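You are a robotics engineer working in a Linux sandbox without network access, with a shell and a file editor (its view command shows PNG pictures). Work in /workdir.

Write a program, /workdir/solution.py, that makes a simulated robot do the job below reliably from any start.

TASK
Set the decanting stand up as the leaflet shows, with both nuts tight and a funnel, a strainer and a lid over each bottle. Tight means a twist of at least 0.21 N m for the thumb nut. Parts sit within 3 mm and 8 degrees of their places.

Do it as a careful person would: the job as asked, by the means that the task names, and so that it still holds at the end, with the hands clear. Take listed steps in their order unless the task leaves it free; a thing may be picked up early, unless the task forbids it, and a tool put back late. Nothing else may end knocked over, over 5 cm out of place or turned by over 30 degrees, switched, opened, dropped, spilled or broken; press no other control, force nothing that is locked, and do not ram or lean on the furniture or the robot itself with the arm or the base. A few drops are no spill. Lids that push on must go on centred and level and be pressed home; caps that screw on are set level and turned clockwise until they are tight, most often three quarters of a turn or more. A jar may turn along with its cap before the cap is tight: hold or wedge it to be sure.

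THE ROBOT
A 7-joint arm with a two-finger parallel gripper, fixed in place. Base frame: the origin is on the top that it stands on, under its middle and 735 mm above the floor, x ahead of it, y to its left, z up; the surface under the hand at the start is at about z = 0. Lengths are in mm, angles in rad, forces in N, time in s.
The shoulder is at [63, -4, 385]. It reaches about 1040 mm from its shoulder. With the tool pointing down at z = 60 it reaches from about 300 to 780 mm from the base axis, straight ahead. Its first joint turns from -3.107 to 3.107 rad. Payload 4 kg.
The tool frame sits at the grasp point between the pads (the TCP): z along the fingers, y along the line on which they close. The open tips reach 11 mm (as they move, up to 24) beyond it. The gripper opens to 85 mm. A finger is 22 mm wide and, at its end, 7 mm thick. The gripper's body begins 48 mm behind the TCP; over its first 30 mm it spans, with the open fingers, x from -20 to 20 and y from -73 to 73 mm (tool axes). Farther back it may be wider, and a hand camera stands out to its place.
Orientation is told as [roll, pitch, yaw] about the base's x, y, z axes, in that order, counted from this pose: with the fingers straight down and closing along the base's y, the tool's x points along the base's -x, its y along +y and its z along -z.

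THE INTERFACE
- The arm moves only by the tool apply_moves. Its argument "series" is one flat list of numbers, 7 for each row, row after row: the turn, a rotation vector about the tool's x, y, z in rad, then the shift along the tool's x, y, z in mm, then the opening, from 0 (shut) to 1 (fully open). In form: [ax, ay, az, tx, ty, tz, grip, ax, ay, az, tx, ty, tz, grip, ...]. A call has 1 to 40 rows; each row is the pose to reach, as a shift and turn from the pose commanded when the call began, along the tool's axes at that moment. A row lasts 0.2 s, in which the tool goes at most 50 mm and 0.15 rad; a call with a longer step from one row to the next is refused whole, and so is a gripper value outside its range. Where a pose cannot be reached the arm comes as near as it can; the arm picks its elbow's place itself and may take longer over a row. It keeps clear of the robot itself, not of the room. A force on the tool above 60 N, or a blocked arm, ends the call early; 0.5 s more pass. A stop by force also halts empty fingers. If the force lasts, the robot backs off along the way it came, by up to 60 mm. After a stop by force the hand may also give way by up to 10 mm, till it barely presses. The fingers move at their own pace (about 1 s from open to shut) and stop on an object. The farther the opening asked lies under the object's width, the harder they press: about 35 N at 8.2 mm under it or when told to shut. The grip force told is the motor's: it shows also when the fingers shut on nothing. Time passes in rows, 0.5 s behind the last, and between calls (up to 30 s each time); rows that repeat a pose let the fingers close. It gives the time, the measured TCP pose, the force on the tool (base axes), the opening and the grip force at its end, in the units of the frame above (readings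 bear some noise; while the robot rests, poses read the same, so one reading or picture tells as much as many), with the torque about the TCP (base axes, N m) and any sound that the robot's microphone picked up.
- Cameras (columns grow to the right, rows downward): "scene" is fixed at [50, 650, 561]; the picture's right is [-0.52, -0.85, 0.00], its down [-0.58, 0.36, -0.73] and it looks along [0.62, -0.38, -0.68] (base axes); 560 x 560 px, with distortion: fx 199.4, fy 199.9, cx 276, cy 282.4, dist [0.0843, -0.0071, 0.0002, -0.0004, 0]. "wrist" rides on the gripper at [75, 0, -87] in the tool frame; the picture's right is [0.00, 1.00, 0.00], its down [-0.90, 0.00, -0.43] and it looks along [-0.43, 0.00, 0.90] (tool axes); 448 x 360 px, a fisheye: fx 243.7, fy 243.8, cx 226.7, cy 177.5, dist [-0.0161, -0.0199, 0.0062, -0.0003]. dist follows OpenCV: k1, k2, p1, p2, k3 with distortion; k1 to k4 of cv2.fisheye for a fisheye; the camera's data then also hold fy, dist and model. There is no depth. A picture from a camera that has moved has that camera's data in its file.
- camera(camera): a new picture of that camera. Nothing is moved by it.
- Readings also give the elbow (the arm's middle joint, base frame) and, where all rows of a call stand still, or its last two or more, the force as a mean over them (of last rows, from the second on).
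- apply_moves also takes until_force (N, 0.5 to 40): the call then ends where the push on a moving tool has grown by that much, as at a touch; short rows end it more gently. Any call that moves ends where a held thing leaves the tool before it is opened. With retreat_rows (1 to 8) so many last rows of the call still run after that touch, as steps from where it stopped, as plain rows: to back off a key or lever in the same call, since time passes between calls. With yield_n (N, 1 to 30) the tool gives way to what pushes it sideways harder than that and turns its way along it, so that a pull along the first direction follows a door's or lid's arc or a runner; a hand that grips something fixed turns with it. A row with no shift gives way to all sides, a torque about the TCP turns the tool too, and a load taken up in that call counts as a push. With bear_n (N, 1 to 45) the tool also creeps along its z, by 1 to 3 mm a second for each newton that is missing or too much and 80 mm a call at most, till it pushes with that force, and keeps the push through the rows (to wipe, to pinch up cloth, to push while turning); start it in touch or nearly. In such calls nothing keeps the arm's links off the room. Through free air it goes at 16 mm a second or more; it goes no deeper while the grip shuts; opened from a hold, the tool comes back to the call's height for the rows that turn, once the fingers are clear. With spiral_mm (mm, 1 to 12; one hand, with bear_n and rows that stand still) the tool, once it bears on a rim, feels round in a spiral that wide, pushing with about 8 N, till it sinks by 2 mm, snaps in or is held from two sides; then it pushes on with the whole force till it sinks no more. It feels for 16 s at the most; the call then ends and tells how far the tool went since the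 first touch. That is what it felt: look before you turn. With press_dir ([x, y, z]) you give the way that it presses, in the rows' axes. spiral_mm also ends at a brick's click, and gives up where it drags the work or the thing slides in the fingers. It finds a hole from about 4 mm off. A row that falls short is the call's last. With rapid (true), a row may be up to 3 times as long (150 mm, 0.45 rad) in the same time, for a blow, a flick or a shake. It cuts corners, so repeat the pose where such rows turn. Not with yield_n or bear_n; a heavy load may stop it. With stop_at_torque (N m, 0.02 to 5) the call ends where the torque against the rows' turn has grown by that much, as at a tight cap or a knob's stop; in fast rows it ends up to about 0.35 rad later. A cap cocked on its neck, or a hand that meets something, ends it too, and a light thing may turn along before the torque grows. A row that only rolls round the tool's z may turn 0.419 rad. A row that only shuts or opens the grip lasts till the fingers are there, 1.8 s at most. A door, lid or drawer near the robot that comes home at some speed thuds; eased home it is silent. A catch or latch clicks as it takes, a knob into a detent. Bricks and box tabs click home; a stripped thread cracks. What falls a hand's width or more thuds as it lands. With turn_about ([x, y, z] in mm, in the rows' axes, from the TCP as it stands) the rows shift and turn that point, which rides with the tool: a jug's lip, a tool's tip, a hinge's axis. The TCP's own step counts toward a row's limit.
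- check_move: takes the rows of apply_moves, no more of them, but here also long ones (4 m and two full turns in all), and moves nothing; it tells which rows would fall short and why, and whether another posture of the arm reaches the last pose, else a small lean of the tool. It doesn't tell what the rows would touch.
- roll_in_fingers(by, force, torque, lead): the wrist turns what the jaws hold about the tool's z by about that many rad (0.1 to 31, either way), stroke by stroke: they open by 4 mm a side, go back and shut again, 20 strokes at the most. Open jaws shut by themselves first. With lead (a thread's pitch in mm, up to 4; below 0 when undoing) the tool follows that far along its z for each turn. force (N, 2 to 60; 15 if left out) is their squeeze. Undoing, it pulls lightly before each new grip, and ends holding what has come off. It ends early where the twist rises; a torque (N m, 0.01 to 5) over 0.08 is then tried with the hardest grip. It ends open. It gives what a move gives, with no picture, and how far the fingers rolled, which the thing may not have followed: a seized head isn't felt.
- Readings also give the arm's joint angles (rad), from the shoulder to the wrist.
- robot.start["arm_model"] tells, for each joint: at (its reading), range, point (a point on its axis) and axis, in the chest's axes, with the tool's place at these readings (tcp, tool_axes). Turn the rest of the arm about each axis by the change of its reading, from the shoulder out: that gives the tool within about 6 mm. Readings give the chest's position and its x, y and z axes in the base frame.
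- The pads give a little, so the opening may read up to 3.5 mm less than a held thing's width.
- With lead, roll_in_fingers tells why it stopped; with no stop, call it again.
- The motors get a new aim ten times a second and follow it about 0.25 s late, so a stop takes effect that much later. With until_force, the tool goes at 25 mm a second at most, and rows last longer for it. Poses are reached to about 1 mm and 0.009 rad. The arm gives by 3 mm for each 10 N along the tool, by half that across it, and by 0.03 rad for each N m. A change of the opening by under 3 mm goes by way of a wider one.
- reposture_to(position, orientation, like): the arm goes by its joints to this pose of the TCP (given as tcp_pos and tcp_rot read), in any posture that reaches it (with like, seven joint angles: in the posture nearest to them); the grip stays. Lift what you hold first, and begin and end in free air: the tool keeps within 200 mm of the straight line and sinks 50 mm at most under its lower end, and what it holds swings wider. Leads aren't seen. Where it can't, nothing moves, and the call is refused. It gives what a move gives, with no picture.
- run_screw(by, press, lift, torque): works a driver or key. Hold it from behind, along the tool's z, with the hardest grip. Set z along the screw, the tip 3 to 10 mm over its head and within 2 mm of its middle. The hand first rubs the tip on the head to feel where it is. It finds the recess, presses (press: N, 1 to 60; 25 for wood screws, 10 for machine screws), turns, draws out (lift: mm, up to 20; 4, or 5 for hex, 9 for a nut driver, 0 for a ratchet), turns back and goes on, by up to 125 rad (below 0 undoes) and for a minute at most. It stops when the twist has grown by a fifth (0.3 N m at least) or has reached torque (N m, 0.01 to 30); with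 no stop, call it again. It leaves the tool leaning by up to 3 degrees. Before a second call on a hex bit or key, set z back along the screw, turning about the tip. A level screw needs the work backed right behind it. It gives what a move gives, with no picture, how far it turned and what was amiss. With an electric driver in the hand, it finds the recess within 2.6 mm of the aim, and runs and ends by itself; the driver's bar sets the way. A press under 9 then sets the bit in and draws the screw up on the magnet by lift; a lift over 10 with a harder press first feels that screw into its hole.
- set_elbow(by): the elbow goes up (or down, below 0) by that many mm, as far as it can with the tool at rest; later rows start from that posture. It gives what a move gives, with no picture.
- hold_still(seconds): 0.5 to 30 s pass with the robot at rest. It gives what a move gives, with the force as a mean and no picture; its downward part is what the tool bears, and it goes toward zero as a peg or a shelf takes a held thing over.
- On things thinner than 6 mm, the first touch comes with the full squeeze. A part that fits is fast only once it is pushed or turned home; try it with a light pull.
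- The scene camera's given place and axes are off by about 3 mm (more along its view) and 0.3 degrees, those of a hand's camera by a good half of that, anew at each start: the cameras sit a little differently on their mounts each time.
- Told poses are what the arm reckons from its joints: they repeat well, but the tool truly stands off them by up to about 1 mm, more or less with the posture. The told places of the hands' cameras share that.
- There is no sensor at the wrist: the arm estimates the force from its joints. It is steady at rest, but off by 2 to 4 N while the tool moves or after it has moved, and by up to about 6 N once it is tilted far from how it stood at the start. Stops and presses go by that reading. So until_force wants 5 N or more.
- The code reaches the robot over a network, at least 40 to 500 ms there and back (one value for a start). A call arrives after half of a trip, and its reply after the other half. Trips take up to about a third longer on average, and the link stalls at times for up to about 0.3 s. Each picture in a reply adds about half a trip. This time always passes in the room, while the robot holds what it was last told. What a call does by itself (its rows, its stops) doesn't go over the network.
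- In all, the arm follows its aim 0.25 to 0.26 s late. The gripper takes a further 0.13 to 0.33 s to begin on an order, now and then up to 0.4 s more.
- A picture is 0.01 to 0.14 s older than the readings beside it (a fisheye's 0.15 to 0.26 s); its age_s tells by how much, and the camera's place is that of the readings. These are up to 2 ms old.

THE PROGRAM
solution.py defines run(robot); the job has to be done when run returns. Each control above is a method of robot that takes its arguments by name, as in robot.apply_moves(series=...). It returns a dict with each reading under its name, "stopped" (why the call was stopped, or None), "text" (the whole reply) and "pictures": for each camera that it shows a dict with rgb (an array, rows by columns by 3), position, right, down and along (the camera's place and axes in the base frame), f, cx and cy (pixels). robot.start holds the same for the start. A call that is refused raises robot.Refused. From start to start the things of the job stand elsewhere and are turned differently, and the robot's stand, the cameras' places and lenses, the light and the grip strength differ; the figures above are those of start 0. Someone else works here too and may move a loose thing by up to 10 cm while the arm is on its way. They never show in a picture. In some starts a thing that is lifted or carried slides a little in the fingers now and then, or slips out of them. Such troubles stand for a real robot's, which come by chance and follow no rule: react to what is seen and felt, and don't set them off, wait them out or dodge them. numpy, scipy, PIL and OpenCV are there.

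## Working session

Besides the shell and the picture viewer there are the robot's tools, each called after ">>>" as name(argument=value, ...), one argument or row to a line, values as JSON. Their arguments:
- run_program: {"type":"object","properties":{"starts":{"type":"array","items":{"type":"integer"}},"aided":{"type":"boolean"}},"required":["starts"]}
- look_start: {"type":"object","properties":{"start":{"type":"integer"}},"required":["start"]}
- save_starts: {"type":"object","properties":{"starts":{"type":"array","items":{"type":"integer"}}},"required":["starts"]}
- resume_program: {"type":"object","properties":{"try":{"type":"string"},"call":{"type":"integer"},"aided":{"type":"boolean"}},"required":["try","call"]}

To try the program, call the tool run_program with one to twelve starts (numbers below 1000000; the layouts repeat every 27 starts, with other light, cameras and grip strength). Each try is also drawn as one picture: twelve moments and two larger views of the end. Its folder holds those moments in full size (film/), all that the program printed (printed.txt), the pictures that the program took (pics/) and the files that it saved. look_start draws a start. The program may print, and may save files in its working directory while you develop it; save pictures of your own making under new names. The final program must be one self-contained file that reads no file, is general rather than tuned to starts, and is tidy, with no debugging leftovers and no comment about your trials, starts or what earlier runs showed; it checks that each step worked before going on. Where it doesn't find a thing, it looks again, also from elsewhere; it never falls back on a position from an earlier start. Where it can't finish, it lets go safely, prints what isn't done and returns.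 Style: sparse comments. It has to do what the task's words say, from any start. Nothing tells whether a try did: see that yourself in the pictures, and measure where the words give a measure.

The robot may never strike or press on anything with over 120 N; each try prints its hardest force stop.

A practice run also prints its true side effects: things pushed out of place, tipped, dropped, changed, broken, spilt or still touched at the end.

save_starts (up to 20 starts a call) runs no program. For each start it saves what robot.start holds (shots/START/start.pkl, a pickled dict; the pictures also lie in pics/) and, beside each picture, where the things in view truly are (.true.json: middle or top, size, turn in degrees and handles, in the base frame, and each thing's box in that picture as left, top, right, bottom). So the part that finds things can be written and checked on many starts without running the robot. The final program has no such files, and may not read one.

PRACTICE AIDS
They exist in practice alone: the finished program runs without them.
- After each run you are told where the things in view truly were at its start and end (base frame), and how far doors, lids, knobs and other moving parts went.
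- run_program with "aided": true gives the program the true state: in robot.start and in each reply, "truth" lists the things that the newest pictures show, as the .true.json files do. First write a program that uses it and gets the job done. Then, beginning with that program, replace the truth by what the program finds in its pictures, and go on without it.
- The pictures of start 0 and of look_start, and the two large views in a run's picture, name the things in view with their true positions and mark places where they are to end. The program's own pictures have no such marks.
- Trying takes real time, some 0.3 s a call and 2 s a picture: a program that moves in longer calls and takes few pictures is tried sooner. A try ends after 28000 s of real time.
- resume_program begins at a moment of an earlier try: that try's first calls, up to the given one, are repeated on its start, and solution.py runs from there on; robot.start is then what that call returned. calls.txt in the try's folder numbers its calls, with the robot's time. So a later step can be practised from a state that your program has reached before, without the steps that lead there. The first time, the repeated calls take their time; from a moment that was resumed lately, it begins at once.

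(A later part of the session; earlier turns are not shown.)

>>> run_program(
  starts=[2,9,12,14,17,19,21,24,26,7],
  aided=true,
)

```text
start 2: the program ran to its end; ended at 33 s after 30 calls; force stops 0; side effects: none; picture: runs/010_start2/film.png
truly, at the start (base frame, mm): steel stand base middle [340.0, 330.0, 70.0], turned 0.0 degrees; bottle nest middle [306.0, 131.0, 8.0], turned 35.0 degrees; funnel bar middle [60.0, 289.0, 21.0], turned -13.0 degrees; spacer sleeve middle [150.0, 346.0, 59.0], turned -13.0 degrees; open frosted bottle middle [417.0, 408.0, 40.0], turned -81.0 degrees; cup funnel middle [780.0, 326.0, 31.0], turned -114.0 degrees; strainer cup middle [605.0, 460.0, 19.0], turned -19.0 degrees; dust lid middle [667.0, 155.0, 11.0], turned 93.0 degrees; spacer sleeve middle [92.0, 360.0, 59.0], turned -13.0 degrees; open frosted bottle middle [320.0, 229.0, 40.0], turned -58.0 degrees; cup funnel middle [524.0, 144.0, 31.0], turned -6.0 degrees; strainer cup middle [702.0, 400.0, 23.0], turned -134.0 degrees; dust lid middle [469.0, 278.0, 17.0], turned -10.0 degrees; thumb nut middle [-60.0, 508.0, 7.0], turned 24.0 degrees; thumb nut middle [91.0, 550.0, 7.0], turned -43.0 degrees; decanting stand leaflet middle [340.0, 570.0, 133.0], turned 0.0 degrees
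truly, at the end (base frame, mm): steel stand base middle [340.0, 330.0, 70.0], turned 0.0 degrees; bottle nest middle [306.0, 131.0, 8.0], turned 35.0 degrees; funnel bar middle [60.0, 289.0, 21.0], turned -13.0 degrees; spacer sleeve middle [150.0, 346.0, 59.0], turned -13.0 degrees; open frosted bottle middle [417.0, 408.0, 40.0], turned -81.0 degrees; cup funnel middle [780.0, 326.0, 31.0], turned -114.0 degrees; strainer cup middle [605.0, 460.0, 19.0], turned -19.0 degrees; dust lid middle [667.0, 155.0, 11.0], turned 93.0 degrees; spacer sleeve middle [92.0, 360.0, 59.0], turned -13.0 degrees; open frosted bottle middle [320.0, 229.0, 40.0], turned -58.0 degrees; cup funnel middle [524.0, 144.0, 31.0], turned -6.0 degrees; strainer cup middle [702.0, 400.0, 23.0], turned -134.0 degrees; dust lid middle [469.0, 278.0, 17.0], turned -10.0 degrees; thumb nut middle [-60.0, 508.0, 7.0], turned 24.0 degrees; thumb nut middle [91.0, 550.0, 7.0], turned -43.0 degrees; first decanting stand parts board middle [59.0, 284.0, 12.0], turned -13.0 degrees

start 9: the program ran to its end; ended at 38 s after 30 calls; force stops 0; side effects: none; picture: runs/010_start9/film.png
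truly, at the start (base frame, mm): steel stand base middle [275.0, 287.0, 70.0], turned -2.0 degrees; bottle nest middle [-115.0, 512.0, 8.0], turned 82.0 degrees; funnel bar middle [35.0, 285.0, 21.0], turned 0.0 degrees; spacer sleeve middle [110.0, 362.0, 59.0], turned 0.0 degrees; open frosted bottle middle [385.0, 359.0, 14.0], turned 90.0 degrees; cup funnel middle [273.0, 167.0, 31.0], turned -139.0 degrees; strainer cup middle [639.0, 395.0, 19.0], turned -159.0 degrees; dust lid middle [607.0, 273.0, 19.0], turned -82.0 degrees; spacer sleeve middle [50.0, 362.0, 59.0], turned 0.0 degrees; open frosted bottle middle [554.0, 486.0, 40.0], turned -155.0 degrees; cup funnel middle [714.0, 273.0, 31.0], turned 78.0 degrees; strainer cup middle [725.0, 185.0, 15.0], turned -157.0 degrees; dust lid middle [523.0, 166.0, 19.0], turned 166.0 degrees; thumb nut middle [83.0, 232.0, 15.0], turned -111.0 degrees; thumb nut middle [-133.0, 339.0, 7.0], turned 78.0 degrees; decanting stand leaflet middle [268.0, 512.0, 133.0], turned -1.0 degrees
truly, at the end (base frame, mm): steel stand base middle [275.0, 287.0, 70.0], turned -2.0 degrees; bottle nest middle [-115.0, 512.0, 8.0], turned 82.0 degrees; funnel bar middle [35.0, 285.0, 21.0], turned 0.0 degrees; spacer sleeve middle [110.0, 362.0, 59.0], turned 0.0 degrees; open frosted bottle middle [385.0, 359.0, 14.0], turned 90.0 degrees; cup funnel middle [273.0, 167.0, 31.0], turned -139.0 degrees; strainer cup middle [639.0, 395.0, 19.0], turned -159.0 degrees; dust lid middle [607.0, 273.0, 19.0], turned -82.0 degrees; spacer sleeve middle [50.0, 362.0, 59.0], turned 0.0 degrees; open frosted bottle middle [554.0, 486.0, 40.0], turned -155.0 degrees; cup funnel middle [714.0, 273.0, 31.0], turned 78.0 degrees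; strainer cup middle [725.0, 185.0, 15.0], turned -157.0 degrees; dust lid middle [523.0, 166.0, 19.0], turned 166.0 degrees; thumb nut middle [83.0, 232.0, 15.0], turned -111.0 degrees; thumb nut middle [-133.0, 339.0, 7.0], turned 78.0 degrees; first decanting stand parts board middle [35.0, 280.0, 12.0], turned 0.0 degrees

start 12: the program ran to its end; ended at 36 s after 30 calls; force stops 0; side effects: none; picture: runs/010_start12/film.png
truly, at the start (base frame, mm): steel stand base middle [375.0, 300.0, 70.0], turned 0.0 degrees; bottle nest middle [180.0, 202.0, 16.0], turned 0.0 degrees; funnel bar middle [135.0, 285.0, 21.0], turned 0.0 degrees; spacer sleeve middle [210.0, 362.0, 59.0], turned 0.0 degrees; open frosted bottle middle [798.0, 304.0, 14.0], turned 84.0 degrees; cup funnel middle [539.0, 332.0, 39.0], turned 101.0 degrees; strainer cup middle [772.0, 174.0, 20.0], turned 50.0 degrees; dust lid middle [375.0, 175.0, 11.0], turned 133.0 degrees; spacer sleeve middle [150.0, 362.0, 59.0], turned 0.0 degrees; open frosted bottle middle [471.0, 385.0, 40.0], turned 85.0 degrees; cup funnel middle [664.0, 113.0, 31.0], turned -120.0 degrees; strainer cup middle [523.0, 194.0, 23.0], turned 121.0 degrees; dust lid middle [645.0, 229.0, 19.0], turned -31.0 degrees; thumb nut middle [43.0, 381.0, 15.0], turned 169.0 degrees; thumb nut middle [87.0, 481.0, 7.0], turned -161.0 degrees; decanting stand leaflet middle [362.0, 527.0, 133.0], turned 2.0 degrees
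truly, at the end (base frame, mm): steel stand base middle [375.0, 300.0, 70.0], turned 0.0 degrees; bottle nest middle [180.0, 202.0, 16.0], turned 0.0 degrees; funnel bar middle [135.0, 285.0, 21.0], turned 0.0 degrees; spacer sleeve middle [210.0, 362.0, 59.0], turned 0.0 degrees; open frosted bottle middle [798.0, 304.0, 14.0], turned 84.0 degrees; cup funnel middle [539.0, 332.0, 39.0], turned 101.0 degrees; strainer cup middle [772.0, 174.0, 20.0], turned 50.0 degrees; dust lid middle [375.0, 175.0, 11.0], turned 133.0 degrees; spacer sleeve middle [150.0, 362.0, 59.0], turned 0.0 degrees; open frosted bottle middle [471.0, 385.0, 40.0], turned 85.0 degrees; cup funnel middle [664.0, 113.0, 31.0], turned -120.0 degrees; strainer cup middle [523.0, 194.0, 23.0], turned 121.0 degrees; dust lid middle [645.0, 229.0, 19.0], turned -31.0 degrees; thumb nut middle [43.0, 381.0, 15.0], turned 169.0 degrees; thumb nut middle [87.0, 481.0, 7.0], turned -161.0 degrees; first decanting stand parts board middle [135.0, 280.0, 12.0], turned 0.0 degrees

start 14: the program ran to its end; ended at 31 s after 30 calls; force stops 0; side effects: none; picture: runs/010_start14/film.png
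truly, at the start (base frame, mm): steel stand base middle [392.0, 296.0, 70.0], turned -3.0 degrees; bottle nest middle [180.0, 202.0, 16.0], turned 0.0 degrees; funnel bar middle [135.0, 285.0, 21.0], turned 0.0 degrees; spacer sleeve middle [210.0, 362.0, 59.0], turned 0.0 degrees; open frosted bottle middle [405.0, 142.0, 40.0], turned -101.0 degrees; cup funnel middle [570.0, 104.0, 31.0], turned 138.0 degrees; strainer cup middle [437.0, 201.0, 15.0], turned -112.0 degrees; dust lid middle [787.0, 420.0, 15.0], turned -20.0 degrees; spacer sleeve middle [150.0, 362.0, 59.0], turned 0.0 degrees; open frosted bottle middle [591.0, 368.0, 48.0], turned -160.0 degrees; cup funnel middle [740.0, 46.0, 31.0], turned -39.0 degrees; strainer cup middle [665.0, 468.0, 15.0], turned 122.0 degrees; dust lid middle [650.0, 102.0, 11.0], turned 141.0 degrees; thumb nut middle [74.0, 488.0, 7.0], turned -111.0 degrees; thumb nut middle [15.0, 397.0, 12.0], turned 66.0 degrees; decanting stand leaflet middle [374.0, 529.0, 133.0], turned 1.0 degrees
truly, at the end (base frame, mm): steel stand base middle [392.0, 296.0, 70.0], turned -3.0 degrees; bottle nest middle [180.0, 202.0, 16.0], turned 0.0 degrees; funnel bar middle [135.0, 285.0, 21.0], turned 0.0 degrees; spacer sleeve middle [210.0, 362.0, 59.0], turned 0.0 degrees; open frosted bottle middle [405.0, 142.0, 40.0], turned -101.0 degrees; cup funnel middle [570.0, 104.0, 31.0], turned 138.0 degrees; strainer cup middle [437.0, 201.0, 15.0], turned -112.0 degrees; dust lid middle [787.0, 420.0, 15.0], turned -20.0 degrees; spacer sleeve middle [150.0, 362.0, 59.0], turned 0.0 degrees; open frosted bottle middle [591.0, 368.0, 48.0], turned -160.0 degrees; cup funnel middle [740.0, 46.0, 31.0], turned -39.0 degrees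; strainer cup middle [665.0, 468.0, 15.0], turned 122.0 degrees; dust lid middle [650.0, 102.0, 11.0], turned 141.0 degrees; thumb nut middle [74.0, 488.0, 7.0], turned -111.0 degrees; thumb nut middle [15.0, 397.0, 12.0], turned 66.0 degrees; first decanting stand parts board middle [135.0, 280.0, 12.0], turned 0.0 degrees

start 17: the program ran to its end; ended at 55 s after 34 calls; force stops 0; side effects: none; picture: runs/010_start17/film.png
truly, at the start (base frame, mm): steel stand base middle [431.0, 221.0, 70.0], turned -130.0 degrees; bottle nest middle [108.0, 450.0, 15.0], turned 55.0 degrees; funnel bar middle [185.0, 335.0, 21.0], turned 0.0 degrees; spacer sleeve middle [260.0, 412.0, 59.0], turned 0.0 degrees; open frosted bottle middle [450.0, 387.0, 40.0], turned -166.0 degrees; cup funnel middle [823.0, 437.0, 31.0], turned 178.0 degrees; strainer cup middle [668.0, 267.0, 23.0], turned 74.0 degrees; dust lid middle [659.0, 45.0, 11.0], turned 146.0 degrees; spacer sleeve middle [200.0, 412.0, 59.0], turned 0.0 degrees; open frosted bottle middle [539.0, 332.0, 14.0], turned 45.0 degrees; cup funnel middle [783.0, 208.0, 31.0], turned -111.0 degrees; strainer cup middle [805.0, 335.0, 23.0], turned 101.0 degrees; dust lid middle [588.0, 219.0, 19.0], turned 53.0 degrees; thumb nut middle [28.0, 285.0, 7.0], turned -6.0 degrees; thumb nut middle [314.0, 429.0, 8.0], turned -165.0 degrees
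truly, at the end (base frame, mm): steel stand base middle [431.0, 221.0, 70.0], turned -130.0 degrees; bottle nest middle [108.0, 450.0, 15.0], turned 55.0 degrees; funnel bar middle [185.0, 335.0, 21.0], turned 0.0 degrees; spacer sleeve middle [260.0, 412.0, 59.0], turned 0.0 degrees; open frosted bottle middle [450.0, 387.0, 40.0], turned -166.0 degrees; cup funnel middle [823.0, 437.0, 31.0], turned 178.0 degrees; strainer cup middle [668.0, 267.0, 23.0], turned 74.0 degrees; dust lid middle [659.0, 45.0, 11.0], turned 146.0 degrees; spacer sleeve middle [200.0, 412.0, 59.0], turned 0.0 degrees; open frosted bottle middle [539.0, 332.0, 14.0], turned 45.0 degrees; cup funnel middle [783.0, 208.0, 31.0], turned -111.0 degrees; strainer cup middle [805.0, 335.0, 23.0], turned 101.0 degrees; dust lid middle [588.0, 219.0, 19.0], turned 53.0 degrees; thumb nut middle [28.0, 285.0, 7.0], turned -6.0 degrees; thumb nut middle [314.0, 429.0, 8.0], turned -165.0 degrees; first decanting stand parts board middle [185.0, 330.0, 12.0], turned 0.0 degrees

start 19: the program ran to its end; ended at 36 s after 31 calls; force stops 0; side effects: none; picture: runs/010_start19/film.png
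truly, at the start (base frame, mm): steel stand base middle [373.0, 334.0, 70.0], turned 2.0 degrees; bottle nest middle [434.0, 202.0, 8.0], turned 13.0 degrees; funnel bar middle [110.0, 286.0, 21.0], turned 3.0 degrees; spacer sleeve middle [181.0, 366.0, 59.0], turned 3.0 degrees; open frosted bottle middle [535.0, 132.0, 40.0], turned 146.0 degrees; cup funnel middle [303.0, 428.0, 31.0], turned 145.0 degrees; strainer cup middle [644.0, 220.0, 23.0], turned -154.0 degrees; dust lid middle [683.0, 376.0, 20.0], turned 90.0 degrees; spacer sleeve middle [121.0, 363.0, 59.0], turned 3.0 degrees; open frosted bottle middle [628.0, 390.0, 22.0], turned 171.0 degrees; cup funnel middle [708.0, 540.0, 31.0], turned 171.0 degrees; strainer cup middle [774.0, 351.0, 20.0], turned -73.0 degrees; dust lid middle [835.0, 250.0, 11.0], turned 18.0 degrees; thumb nut middle [101.0, 563.0, 7.0], turned 143.0 degrees; thumb nut middle [275.0, 226.0, 7.0], turned -102.0 degrees; second decanting stand parts board middle [645.0, 330.0, 25.0], turned 0.0 degrees
truly, at the end (base frame, mm): steel stand base middle [373.0, 334.0, 70.0], turned 2.0 degrees; bottle nest middle [434.0, 202.0, 8.0], turned 13.0 degrees; funnel bar middle [110.0, 286.0, 21.0], turned 3.0 degrees; spacer sleeve middle [181.0, 366.0, 59.0], turned 3.0 degrees; open frosted bottle middle [535.0, 132.0, 40.0], turned 146.0 degrees; cup funnel middle [303.0, 428.0, 31.0], turned 145.0 degrees; strainer cup middle [644.0, 220.0, 23.0], turned -154.0 degrees; dust lid middle [683.0, 376.0, 20.0], turned 90.0 degrees; spacer sleeve middle [121.0, 363.0, 59.0], turned 3.0 degrees; open frosted bottle middle [628.0, 390.0, 22.0], turned 171.0 degrees; cup funnel middle [708.0, 540.0, 31.0], turned 171.0 degrees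; strainer cup middle [774.0, 351.0, 20.0], turned -73.0 degrees; dust lid middle [835.0, 250.0, 11.0], turned 18.0 degrees; thumb nut middle [101.0, 563.0, 7.0], turned 143.0 degrees; thumb nut middle [275.0, 226.0, 7.0], turned -102.0 degrees; first decanting stand parts board middle [110.0, 281.0, 12.0], turned 3.0 degrees

start 21: the program ran to its end; ended at 43 s after 32 calls; force stops 0; side effects: none; picture: runs/010_start21/film.png
truly, at the start (base frame, mm): steel stand base middle [332.0, 249.0, 70.0], turned 83.0 degrees; bottle nest middle [217.0, 213.0, 8.0], turned 102.0 degrees; funnel bar middle [35.0, 335.0, 21.0], turned 0.0 degrees; spacer sleeve middle [110.0, 412.0, 59.0], turned 0.0 degrees; open frosted bottle middle [476.0, 260.0, 48.0], turned 81.0 degrees; cup funnel middle [488.0, 160.0, 31.0], turned -8.0 degrees; strainer cup middle [556.0, 215.0, 21.0], turned -128.0 degrees; dust lid middle [215.0, 314.0, 11.0], turned -176.0 degrees; spacer sleeve middle [50.0, 412.0, 59.0], turned 0.0 degrees; open frosted bottle middle [690.0, 179.0, 40.0], turned -52.0 degrees; cup funnel middle [646.0, 413.0, 39.0], turned 127.0 degrees; strainer cup middle [566.0, 365.0, 23.0], turned -171.0 degrees; dust lid middle [549.0, 466.0, 15.0], turned 98.0 degrees; thumb nut middle [-45.0, 507.0, 7.0], turned -151.0 degrees; thumb nut middle [-134.0, 348.0, 7.0], turned -2.0 degrees; decanting stand leaflet middle [275.0, 577.0, 133.0], turned 2.0 degrees
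truly, at the end (base frame, mm): steel stand base middle [332.0, 249.0, 70.0], turned 83.0 degrees; bottle nest middle [217.0, 213.0, 8.0], turned 102.0 degrees; funnel bar middle [35.0, 335.0, 21.0], turned 0.0 degrees; spacer sleeve middle [110.0, 412.0, 59.0], turned 0.0 degrees; open frosted bottle middle [476.0, 260.0, 48.0], turned 81.0 degrees; cup funnel middle [488.0, 160.0, 31.0], turned -8.0 degrees; strainer cup middle [556.0, 215.0, 21.0], turned -128.0 degrees; dust lid middle [215.0, 314.0, 11.0], turned -176.0 degrees; spacer sleeve middle [50.0, 412.0, 59.0], turned 0.0 degrees; open frosted bottle middle [690.0, 179.0, 40.0], turned -52.0 degrees; cup funnel middle [646.0, 413.0, 39.0], turned 127.0 degrees; strainer cup middle [566.0, 365.0, 23.0], turned -171.0 degrees; dust lid middle [549.0, 466.0, 15.0], turned 98.0 degrees; thumb nut middle [-45.0, 507.0, 7.0], turned -151.0 degrees; thumb nut middle [-134.0, 348.0, 7.0], turned -2.0 degrees; first decanting stand parts board middle [35.0, 330.0, 12.0], turned 0.0 degrees

start 24: the program ran to its end; ended at 34 s after 33 calls; force stops 0; side effects: none; picture: runs/010_start24/film.png
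truly, at the start (base frame, mm): steel stand base middle [289.0, 206.0, 70.0], turned 127.0 degrees; bottle nest middle [99.0, 260.0, 16.0], turned 4.0 degrees; funnel bar middle [49.0, 340.0, 21.0], turned 4.0 degrees; spacer sleeve middle [118.0, 422.0, 59.0], turned 4.0 degrees; open frosted bottle middle [708.0, 367.0, 14.0], turned -85.0 degrees; cup funnel middle [329.0, 419.0, 31.0], turned 76.0 degrees; strainer cup middle [343.0, 353.0, 15.0], turned -93.0 degrees; dust lid middle [737.0, 396.0, 11.0], turned -94.0 degrees; spacer sleeve middle [59.0, 417.0, 59.0], turned 4.0 degrees; open frosted bottle middle [510.0, 432.0, 48.0], turned 153.0 degrees; cup funnel middle [596.0, 488.0, 31.0], turned 118.0 degrees; strainer cup middle [447.0, 145.0, 15.0], turned 56.0 degrees; dust lid middle [602.0, 155.0, 11.0], turned 135.0 degrees; thumb nut middle [-84.0, 428.0, 12.0], turned -80.0 degrees; thumb nut middle [-156.0, 356.0, 7.0], turned 124.0 degrees; decanting stand leaflet middle [244.0, 579.0, 133.0], turned 0.0 degrees
truly, at the end (base frame, mm): steel stand base middle [289.0, 206.0, 70.0], turned 127.0 degrees; bottle nest middle [99.0, 260.0, 16.0], turned 4.0 degrees; funnel bar middle [49.0, 340.0, 21.0], turned 4.0 degrees; spacer sleeve middle [118.0, 422.0, 59.0], turned 4.0 degrees; open frosted bottle middle [708.0, 367.0, 14.0], turned -85.0 degrees; cup funnel middle [329.0, 419.0, 31.0], turned 76.0 degrees; strainer cup middle [343.0, 353.0, 15.0], turned -93.0 degrees; dust lid middle [737.0, 396.0, 11.0], turned -94.0 degrees; spacer sleeve middle [59.0, 417.0, 59.0], turned 4.0 degrees; open frosted bottle middle [510.0, 432.0, 48.0], turned 153.0 degrees; cup funnel middle [596.0, 488.0, 31.0], turned 118.0 degrees; strainer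 cup middle [447.0, 145.0, 15.0], turned 56.0 degrees; dust lid middle [602.0, 155.0, 11.0], turned 135.0 degrees; thumb nut middle [-84.0, 428.0, 12.0], turned -80.0 degrees; thumb nut middle [-156.0, 356.0, 7.0], turned 124.0 degrees; first decanting stand parts board middle [49.0, 335.0, 12.0], turned 4.0 degrees

start 26: the program ran to its end; ended at 33 s after 31 calls; force stops 0; side effects: none; picture: runs/010_start26/film.png
truly, at the start (base frame, mm): steel stand base middle [423.0, 111.0, 70.0], turned -134.0 degrees; bottle nest middle [230.0, 152.0, 16.0], turned 0.0 degrees; funnel bar middle [185.0, 235.0, 21.0], turned 0.0 degrees; spacer sleeve middle [260.0, 312.0, 59.0], turned 0.0 degrees; open frosted bottle middle [448.0, 248.0, 40.0], turned 61.0 degrees; cup funnel middle [821.0, 308.0, 31.0], turned -31.0 degrees; strainer cup middle [654.0, 62.0, 15.0], turned 172.0 degrees; dust lid middle [569.0, 118.0, 17.0], turned -89.0 degrees; spacer sleeve middle [200.0, 312.0, 59.0], turned 0.0 degrees; open frosted bottle middle [491.0, 342.0, 40.0], turned 43.0 degrees; cup funnel middle [808.0, 90.0, 31.0], turned -55.0 degrees; strainer cup middle [894.0, 228.0, 15.0], turned 47.0 degrees; dust lid middle [528.0, 272.0, 11.0], turned -126.0 degrees; thumb nut middle [65.0, 349.0, 11.0], turned -157.0 degrees; thumb nut middle [128.0, 387.0, 7.0], turned 88.0 degrees; decanting stand leaflet middle [477.0, 478.0, 133.0], turned 1.0 degrees
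truly, at the end (base frame, mm): steel stand base middle [423.0, 111.0, 70.0], turned -134.0 degrees; bottle nest middle [230.0, 152.0, 16.0], turned 0.0 degrees; funnel bar middle [185.0, 235.0, 21.0], turned 0.0 degrees; spacer sleeve middle [260.0, 312.0, 59.0], turned 0.0 degrees; open frosted bottle middle [448.0, 248.0, 40.0], turned 61.0 degrees; cup funnel middle [821.0, 308.0, 31.0], turned -31.0 degrees; strainer cup middle [654.0, 62.0, 15.0], turned 172.0 degrees; dust lid middle [569.0, 118.0, 17.0], turned -89.0 degrees; spacer sleeve middle [200.0, 312.0, 59.0], turned 0.0 degrees; open frosted bottle middle [491.0, 342.0, 40.0], turned 43.0 degrees; cup funnel middle [808.0, 90.0, 31.0], turned -55.0 degrees; strainer cup middle [894.0, 228.0, 15.0], turned 47.0 degrees; dust lid middle [528.0, 272.0, 11.0], turned -126.0 degrees; thumb nut middle [65.0, 349.0, 11.0], turned -157.0 degrees; thumb nut middle [128.0, 387.0, 7.0], turned 88.0 degrees; first decanting stand parts board middle [185.0, 230.0, 12.0], turned 0.0 degrees

start 7: the program ran to its end; ended at 38 s after 32 calls; force stops 0; side effects: none; picture: runs/010_start7/film.png
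truly, at the start (base frame, mm): steel stand base middle [340.0, 313.0, 70.0], turned 0.0 degrees; bottle nest middle [141.0, 260.0, 16.0], turned 1.0 degrees; funnel bar middle [95.0, 343.0, 21.0], turned 1.0 degrees; spacer sleeve middle [168.0, 421.0, 59.0], turned 1.0 degrees; open frosted bottle middle [612.0, 382.0, 48.0], turned 95.0 degrees; cup funnel middle [306.0, 414.0, 31.0], turned 170.0 degrees; strainer cup middle [542.0, 290.0, 23.0], turned 165.0 degrees; dust lid middle [718.0, 451.0, 18.0], turned 95.0 degrees; spacer sleeve middle [108.0, 420.0, 59.0], turned 1.0 degrees; open frosted bottle middle [370.0, 232.0, 40.0], turned 71.0 degrees; cup funnel middle [461.0, 148.0, 31.0], turned -76.0 degrees; strainer cup middle [439.0, 216.0, 15.0], turned -99.0 degrees; dust lid middle [536.0, 103.0, 11.0], turned 156.0 degrees; thumb nut middle [60.0, 564.0, 7.0], turned 60.0 degrees; thumb nut middle [-4.0, 401.0, 15.0], turned -56.0 degrees; decanting stand leaflet middle [324.0, 581.0, 133.0], turned 1.0 degrees
truly, at the end (base frame, mm): steel stand base middle [340.0, 313.0, 70.0], turned 0.0 degrees; bottle nest middle [141.0, 260.0, 16.0], turned 1.0 degrees; funnel bar middle [95.0, 343.0, 21.0], turned 1.0 degrees; spacer sleeve middle [168.0, 421.0, 59.0], turned 1.0 degrees; open frosted bottle middle [612.0, 382.0, 48.0], turned 95.0 degrees; cup funnel middle [306.0, 414.0, 31.0], turned 170.0 degrees; strainer cup middle [542.0, 290.0, 23.0], turned 165.0 degrees; dust lid middle [718.0, 451.0, 18.0], turned 95.0 degrees; spacer sleeve middle [108.0, 420.0, 59.0], turned 1.0 degrees; open frosted bottle middle [370.0, 232.0, 40.0], turned 71.0 degrees; cup funnel middle [461.0, 148.0, 31.0], turned -76.0 degrees; strainer cup middle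 [439.0, 216.0, 15.0], turned -99.0 degrees; dust lid middle [536.0, 103.0, 11.0], turned 156.0 degrees; thumb nut middle [60.0, 564.0, 7.0], turned 60.0 degrees; thumb nut middle [-4.0, 401.0, 15.0], turned -56.0 degrees; first decanting stand parts board middle [95.0, 338.0, 12.0], turned 1.0 degrees
```

```bash
cd /workdir && ls && ls dev tmp runs && cat dev/lib0.py && cat dev/survey0.py | tail -120
```

```text
dev
pics
runs
shots
solution.py
start0
tmp
dev:
lib0.py
survey0.py

runs:
003_start2
004_start4
005_start3
006_start4
007_start4
008_start4
009_start10
009_start13
009_start15
009_start5
009_start6
009_start8
010_start12
010_start14
010_start17
010_start19
010_start2
010_start21
010_start24
010_start26
010_start7
010_start9

tmp:
a.png
b.png
list.py
m2.py
meas.py
rect.py
sheet.py
import numpy as np, time, os, sys, pickle
from scipy.spatial.transform import Rotation as Rot
R0=np.diag([-1.,1,-1])
def rot(rpy): return Rot.from_euler('xyz',rpy).as_matrix()@R0
def rpy(R): return Rot.from_matrix(R@R0.T).as_euler('xyz')
def rv(w): return Rot.from_rotvec(w).as_matrix()
def lg(R): return Rot.from_matrix(R).as_rotvec()
class Kin:
    def __init__(s,st):
        m=st['arm_model']; o=np.array(st['chest position'])
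        s.at=np.array(m['at']); s.lim=np.array(m['range']); s.pt=np.array(m['point'])+o; s.ax=np.array(m['axis']); s.ax/=np.linalg.norm(s.ax,axis=1)[:,None]
        s.p=np.array(m['tcp'])+o; u,_,vt=np.linalg.svd(np.array(m['tool_axes']).T); s.R=u@vt
    def fk(s,q):
        R=np.eye(3); t=np.zeros(3); P=[];A=[]
        for i,Q in enumerate(rv(s.ax*(q-s.at)[:,None])):
            P.append(R@s.pt[i]+t); A.append(R@s.ax[i])
            t=R@(s.pt[i]-Q@s.pt[i])+t; R=R@Q
        return R@s.p+t,R@s.R,np.array(P),np.array(A)
    def ik(s,p,R,q=None):
        az=np.arctan2(p[1],p[0]-60)
        yaw=np.arctan2(-R[1,0],-R[0,0])
        q=np.array([az,.6,0,1.5,0,1.0,(yaw-az)%(2*np.pi)-np.pi]) if q is None else np.array(q)
        for i in range(100):
            pp,RR,P,A=s.fk(q); e=np.r_[(p-pp)/300,lg(R@RR.T)]
            J=np.vstack([np.cross(A,pp-P).T/300,A.T]); Ji=J.T@np.linalg.inv(J@J.T+1e-4*np.eye(6))
            n=np.zeros(7); n[2]=-.3*q[2]
            dq=Ji@e+(np.eye(7)-Ji@J)@n*(i<60); dq*=min(1,.3/np.abs(dq).max()); q=np.clip(q+dq,s.lim[:,0],s.lim[:,1])
            if np.abs(dq).max()<1e-4: break
        return q,np.linalg.norm(e)<2e-3
class Arm:
    def __init__(s,robot):
        s.r=robot; s.last=robot.start; s.p=np.array(s.last['tcp_pos']); s.R=rot(s.last['tcp_rot']); s.g=s.last['opening']/85; s.g=min(s.g,1.)
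        s.kin=Kin(robot.start) if 'arm_model' in robot.start else None; s.shots=[]
    def log(s,tag):
        l=s.last
        print(tag,l['t'],l['stopped'],'p',l['tcp_pos'],'err',(np.array(l['tcp_pos'])-s.p).round(2), lg(rot(l['tcp_rot'])@s.R.T).round(4),'F',l['contact_force'],'M',l['moment'],'o',l['opening'],l['gripper_force'],'q',l['joint angles'])
    def go(s,p=None,R=None,g=None,step=40,hold=0,**kw):
        p=s.p if p is None else np.array(p,float); R=s.R if R is None else R; g=s.g if g is None else g
        d=s.R.T@(p-s.p); w=lg(s.R.T@R)
        n=int(max(1,np.ceil(np.linalg.norm(d)/step),np.ceil(np.linalg.norm(w)/0.14)))
        rows=[[*(w*k/n),*(d*k/n),g] for k in list(range(1,n+1))+[n]*hold]
        s.last=s.r.apply_moves(series=[float(v) for r in rows for v in r],**kw)
        s.p,s.R,s.g=p,R,g
        s.log('go')
        if kw: print(s.last['text'].replace('\n',' | '))
        if s.last['stopped'] or kw: s.sync()
    def sync(s): s.p=np.array(s.last['tcp_pos']); s.R=rot(s.last['tcp_rot'])
    def jump(s,p,R):
        q,ok=s.kin.ik(np.array(p,float),R)
        s.last=s.r.reposture_to(position=[float(v) for v in p],orientation=[float(v) for v in rpy(R)],like=[float(v) for v in q])
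        s.p,s.R=np.array(p,float),R
        s.log(f'jump {ok} {q.round(2)}')
    def look(s,tag='',cam='wrist'):
        r=s.r.camera(camera=cam); r['tag']=tag; r['pose']=(np.array(s.last['tcp_pos']),rot(s.last['tcp_rot'])); s.shots.append(r); return r
    def dump(s): pickle.dump(s.shots,open('shots.pkl','wb'))
CAMR=np.array([[0,1,0],[-0.9024,0,-0.4311],[-0.4311,0,0.9024]]).T
def viewpose(target,yaw,tilt,dist,up=0.25):
    R=rot([0,0,yaw])@rv([0,tilt,0])
    ray=R@CAMR@np.array([0,-np.sin(up),np.cos(up)])
    return np.array(target)-ray*dist-R@np.array([75,0,-87]),R
import numpy as np, time, os, sys, pickle
from scipy.spatial.transform import Rotation as Rot
R0=np.diag([-1.,1,-1])
def rot(rpy): return Rot.from_euler('xyz',rpy).as_matrix()@R0
def rpy(R): return Rot.from_matrix(R@R0.T).as_euler('xyz')
def rv(w): return Rot.from_rotvec(w).as_matrix()
def lg(R): return Rot.from_matrix(R).as_rotvec()
class Kin:
    def __init__(s,st):
        m=st['arm_model']; o=np.array(st['chest position'])
        s.at=np.array(m['at']); s.lim=np.array(m['range']); s.pt=np.array(m['point'])+o; s.ax=np.array(m['axis']); s.ax/=np.linalg.norm(s.ax,axis=1)[:,None]
        s.p=np.array(m['tcp'])+o; u,_,vt=np.linalg.svd(np.array(m['tool_axes']).T); s.R=u@vt
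    def fk(s,q):
        R=np.eye(3); t=np.zeros(3); P=[];A=[]
        for i,Q in enumerate(rv(s.ax*(q-s.at)[:,None])):
            P.append(R@s.pt[i]+t); A.append(R@s.ax[i])
            t=R@(s.pt[i]-Q@s.pt[i])+t; R=R@Q
        return R@s.p+t,R@s.R,np.array(P),np.array(A)
    def ik(s,p,R,q=None):
        az=np.arctan2(p[1],p[0]-60)
        yaw=np.arctan2(-R[1,0],-R[0,0])
        q=np.array([az,.6,0,1.5,0,1.0,(yaw-az)%(2*np.pi)-np.pi]) if q is None else np.array(q)
        for i in range(100):
            pp,RR,P,A=s.fk(q); e=np.r_[(p-pp)/300,lg(R@RR.T)]
            J=np.vstack([np.cross(A,pp-P).T/300,A.T]); Ji=J.T@np.linalg.inv(J@J.T+1e-4*np.eye(6))
            n=np.zeros(7); n[2]=-.3*q[2]
            dq=Ji@e+(np.eye(7)-Ji@J)@n*(i<60); dq*=min(1,.3/np.abs(dq).max()); q=np.clip(q+dq,s.lim[:,0],s.lim[:,1])
            if np.abs(dq).max()<1e-4: break
        return q,np.linalg.norm(e)<2e-3
class Arm:
    def __init__(s,robot):
        s.r=robot; s.last=robot.start; s.p=np.array(s.last['tcp_pos']); s.R=rot(s.last['tcp_rot']); s.g=s.last['opening']/85; s.g=min(s.g,1.)
        s.kin=Kin(robot.start) if 'arm_model' in robot.start else None; s.shots=[]
    def log(s,tag):
        l=s.last
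        print(tag,l['t'],l['stopped'],'p',l['tcp_pos'],'err',(np.array(l['tcp_pos'])-s.p).round(2), lg(rot(l['tcp_rot'])@s.R.T).round(4),'F',l['contact_force'],'M',l['moment'],'o',l['opening'],l['gripper_force'],'q',l['joint angles'])
    def go(s,p=None,R=None,g=None,step=40,hold=0,**kw):
        p=s.p if p is None else np.array(p,float); R=s.R if R is None else R; g=s.g if g is None else g
        d=s.R.T@(p-s.p); w=lg(s.R.T@R)
        n=int(max(1,np.ceil(np.linalg.norm(d)/step),np.ceil(np.linalg.norm(w)/0.14)))
        rows=[[*(w*k/n),*(d*k/n),g] for k in list(range(1,n+1))+[n]*hold]
        s.last=s.r.apply_moves(series=[float(v) for r in rows for v in r],**kw)
        s.p,s.R,s.g=p,R,g
        pass
        if kw: print(s.last['text'].replace('\n',' | '))
        if s.last['stopped'] or kw: s.sync()
    def sync(s): s.p=np.array(s.last['tcp_pos']); s.R=rot(s.last['tcp_rot'])
    def jump(s,p,R):
        q,ok=s.kin.ik(np.array(p,float),R)
        s.last=s.r.reposture_to(position=[float(v) for v in p],orientation=[float(v) for v in rpy(R)],like=[float(v) for v in q])
        s.p,s.R=np.array(p,float),R
        s.log(f'jump {ok} {q.round(2)}')
    def look(s,tag='',cam='wrist'):
        r=s.r.camera(camera=cam); r['tag']=tag; r['pose']=(np.array(s.last['tcp_pos']),rot(s.last['tcp_rot'])); s.shots.append(r); return r
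    def dump(s): pickle.dump(s.shots,open('shots.pkl','wb'))
CAMR=np.array([[0,1,0],[-0.9024,0,-0.4311],[-0.4311,0,0.9024]]).T
def viewpose(target,yaw,tilt,dist,up=0.25):
    R=rot([0,0,yaw])@rv([0,tilt,0])
    ray=R@CAMR@np.array([0,-np.sin(up),np.cos(up)])
    return np.array(target)-ray*dist-R@np.array([75,0,-87]),R
def Rz(a): return rv([0,0,a])
def polar(a,p,R):
    S=np.array([60,0,0.])
    def dec(p,R):
        az=np.arctan2(p[1],p[0]-60); L=Rz(-az)@R@R0.T@Rz(-np.pi); z=L[:,2]; c=np.cross([0,0,1],z); s=np.linalg.norm(c); sw=c/max(s,1e-9)*np.arctan2(s,z[2])
        return np.array([az,np.hypot(p[0]-60,p[1]),p[2],sw[0],sw[1],lg(rv(-sw)@L)[2]])
    def enc(v): return S+[v[1]*np.cos(v[0]),v[1]*np.sin(v[0]),v[2]],Rz(v[0])@rv([v[3],v[4],0])@Rz(v[5]+np.pi)@R0
    a.sync(); A,B=dec(a.p,a.R),dec(p,R); q7=a.last['joint angles'][6]; A[5]=(A[5]-q7+np.pi)%(2*np.pi)-np.pi+q7
    d=np.abs(B-A); n=int(np.ceil(max(np.linalg.norm([d[0]*max(A[1],B[1]),d[1],d[2]])/45,(abs(B[0]+B[5]-A[0]-A[5])+np.hypot(d[3],d[4])+.6*d[0])/.14,1)))
    P=[enc(A+(B-A)*k/n) for k in range(1,n+1)]
    for i in range(0,n,19):
        rows=[[*lg(a.R.T@RR),*(a.R.T@(pp-a.p)),1.] for pp,RR in P[i:i+19]]
        a.last=a.r.apply_moves(series=[float(v) for r in rows+rows[-1:] for v in r]); a.p,a.R=P[i:i+19][-1]
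    pass
def run(robot):
    t0=time.time()
    a=Arm(robot)
    bar=[t for t in robot.start['truth'] if t['name']=='funnel bar'][0]
    sl=[np.array(t['centre'][:2]) for t in robot.start['truth'] if 'sleeve' in t['name']]
    ang=-np.pi/4 if bar['yaw']<-30 else 0
    F=Rz(ang); c=F.T@np.array(bar['centre']); L=np.array([c[0]+245,min(c[1]+235,575),0])
    az0=np.arctan2(a.p[1],a.p[0]-60)
    a.go([*a.p[:2],370])
    for da in (.8,0,-.8):
        az=min(az0+da,1.65)
        polar(a,np.array([60+400*np.cos(az),400*np.sin(az),380]),rot([0,0,az+np.pi])@rv([0,.55,0])); a.look('ring')
    for i,x in enumerate((430,270,110,-50,-210,-370)):
        for y in ((-370,-170) if i%2==0 else (-170,-370)):
            c=F@(L+[x,y,0]); r=np.hypot(c[0]-60,c[1]); az=np.arctan2(c[1],c[0]-60)
            if r<170: continue
            tilt=np.clip((r-560)/650,0,.6)+.1
            R=rot([0,0,az+np.pi])@rv([0,tilt,0]); ray=R@CAMR@np.array([0,-np.sin(.25),np.cos(.25)])
            p=c-ray*350/-ray[2]-R@np.array([75,0,-87])
            rr=np.hypot(p[0]-60,p[1])
            if rr<240: p[:2]=[60+240*np.cos(az),240*np.sin(az)]
            polar(a,p,R); a.look('grid')
    a.look('scene','scene')
    a.dump()
```

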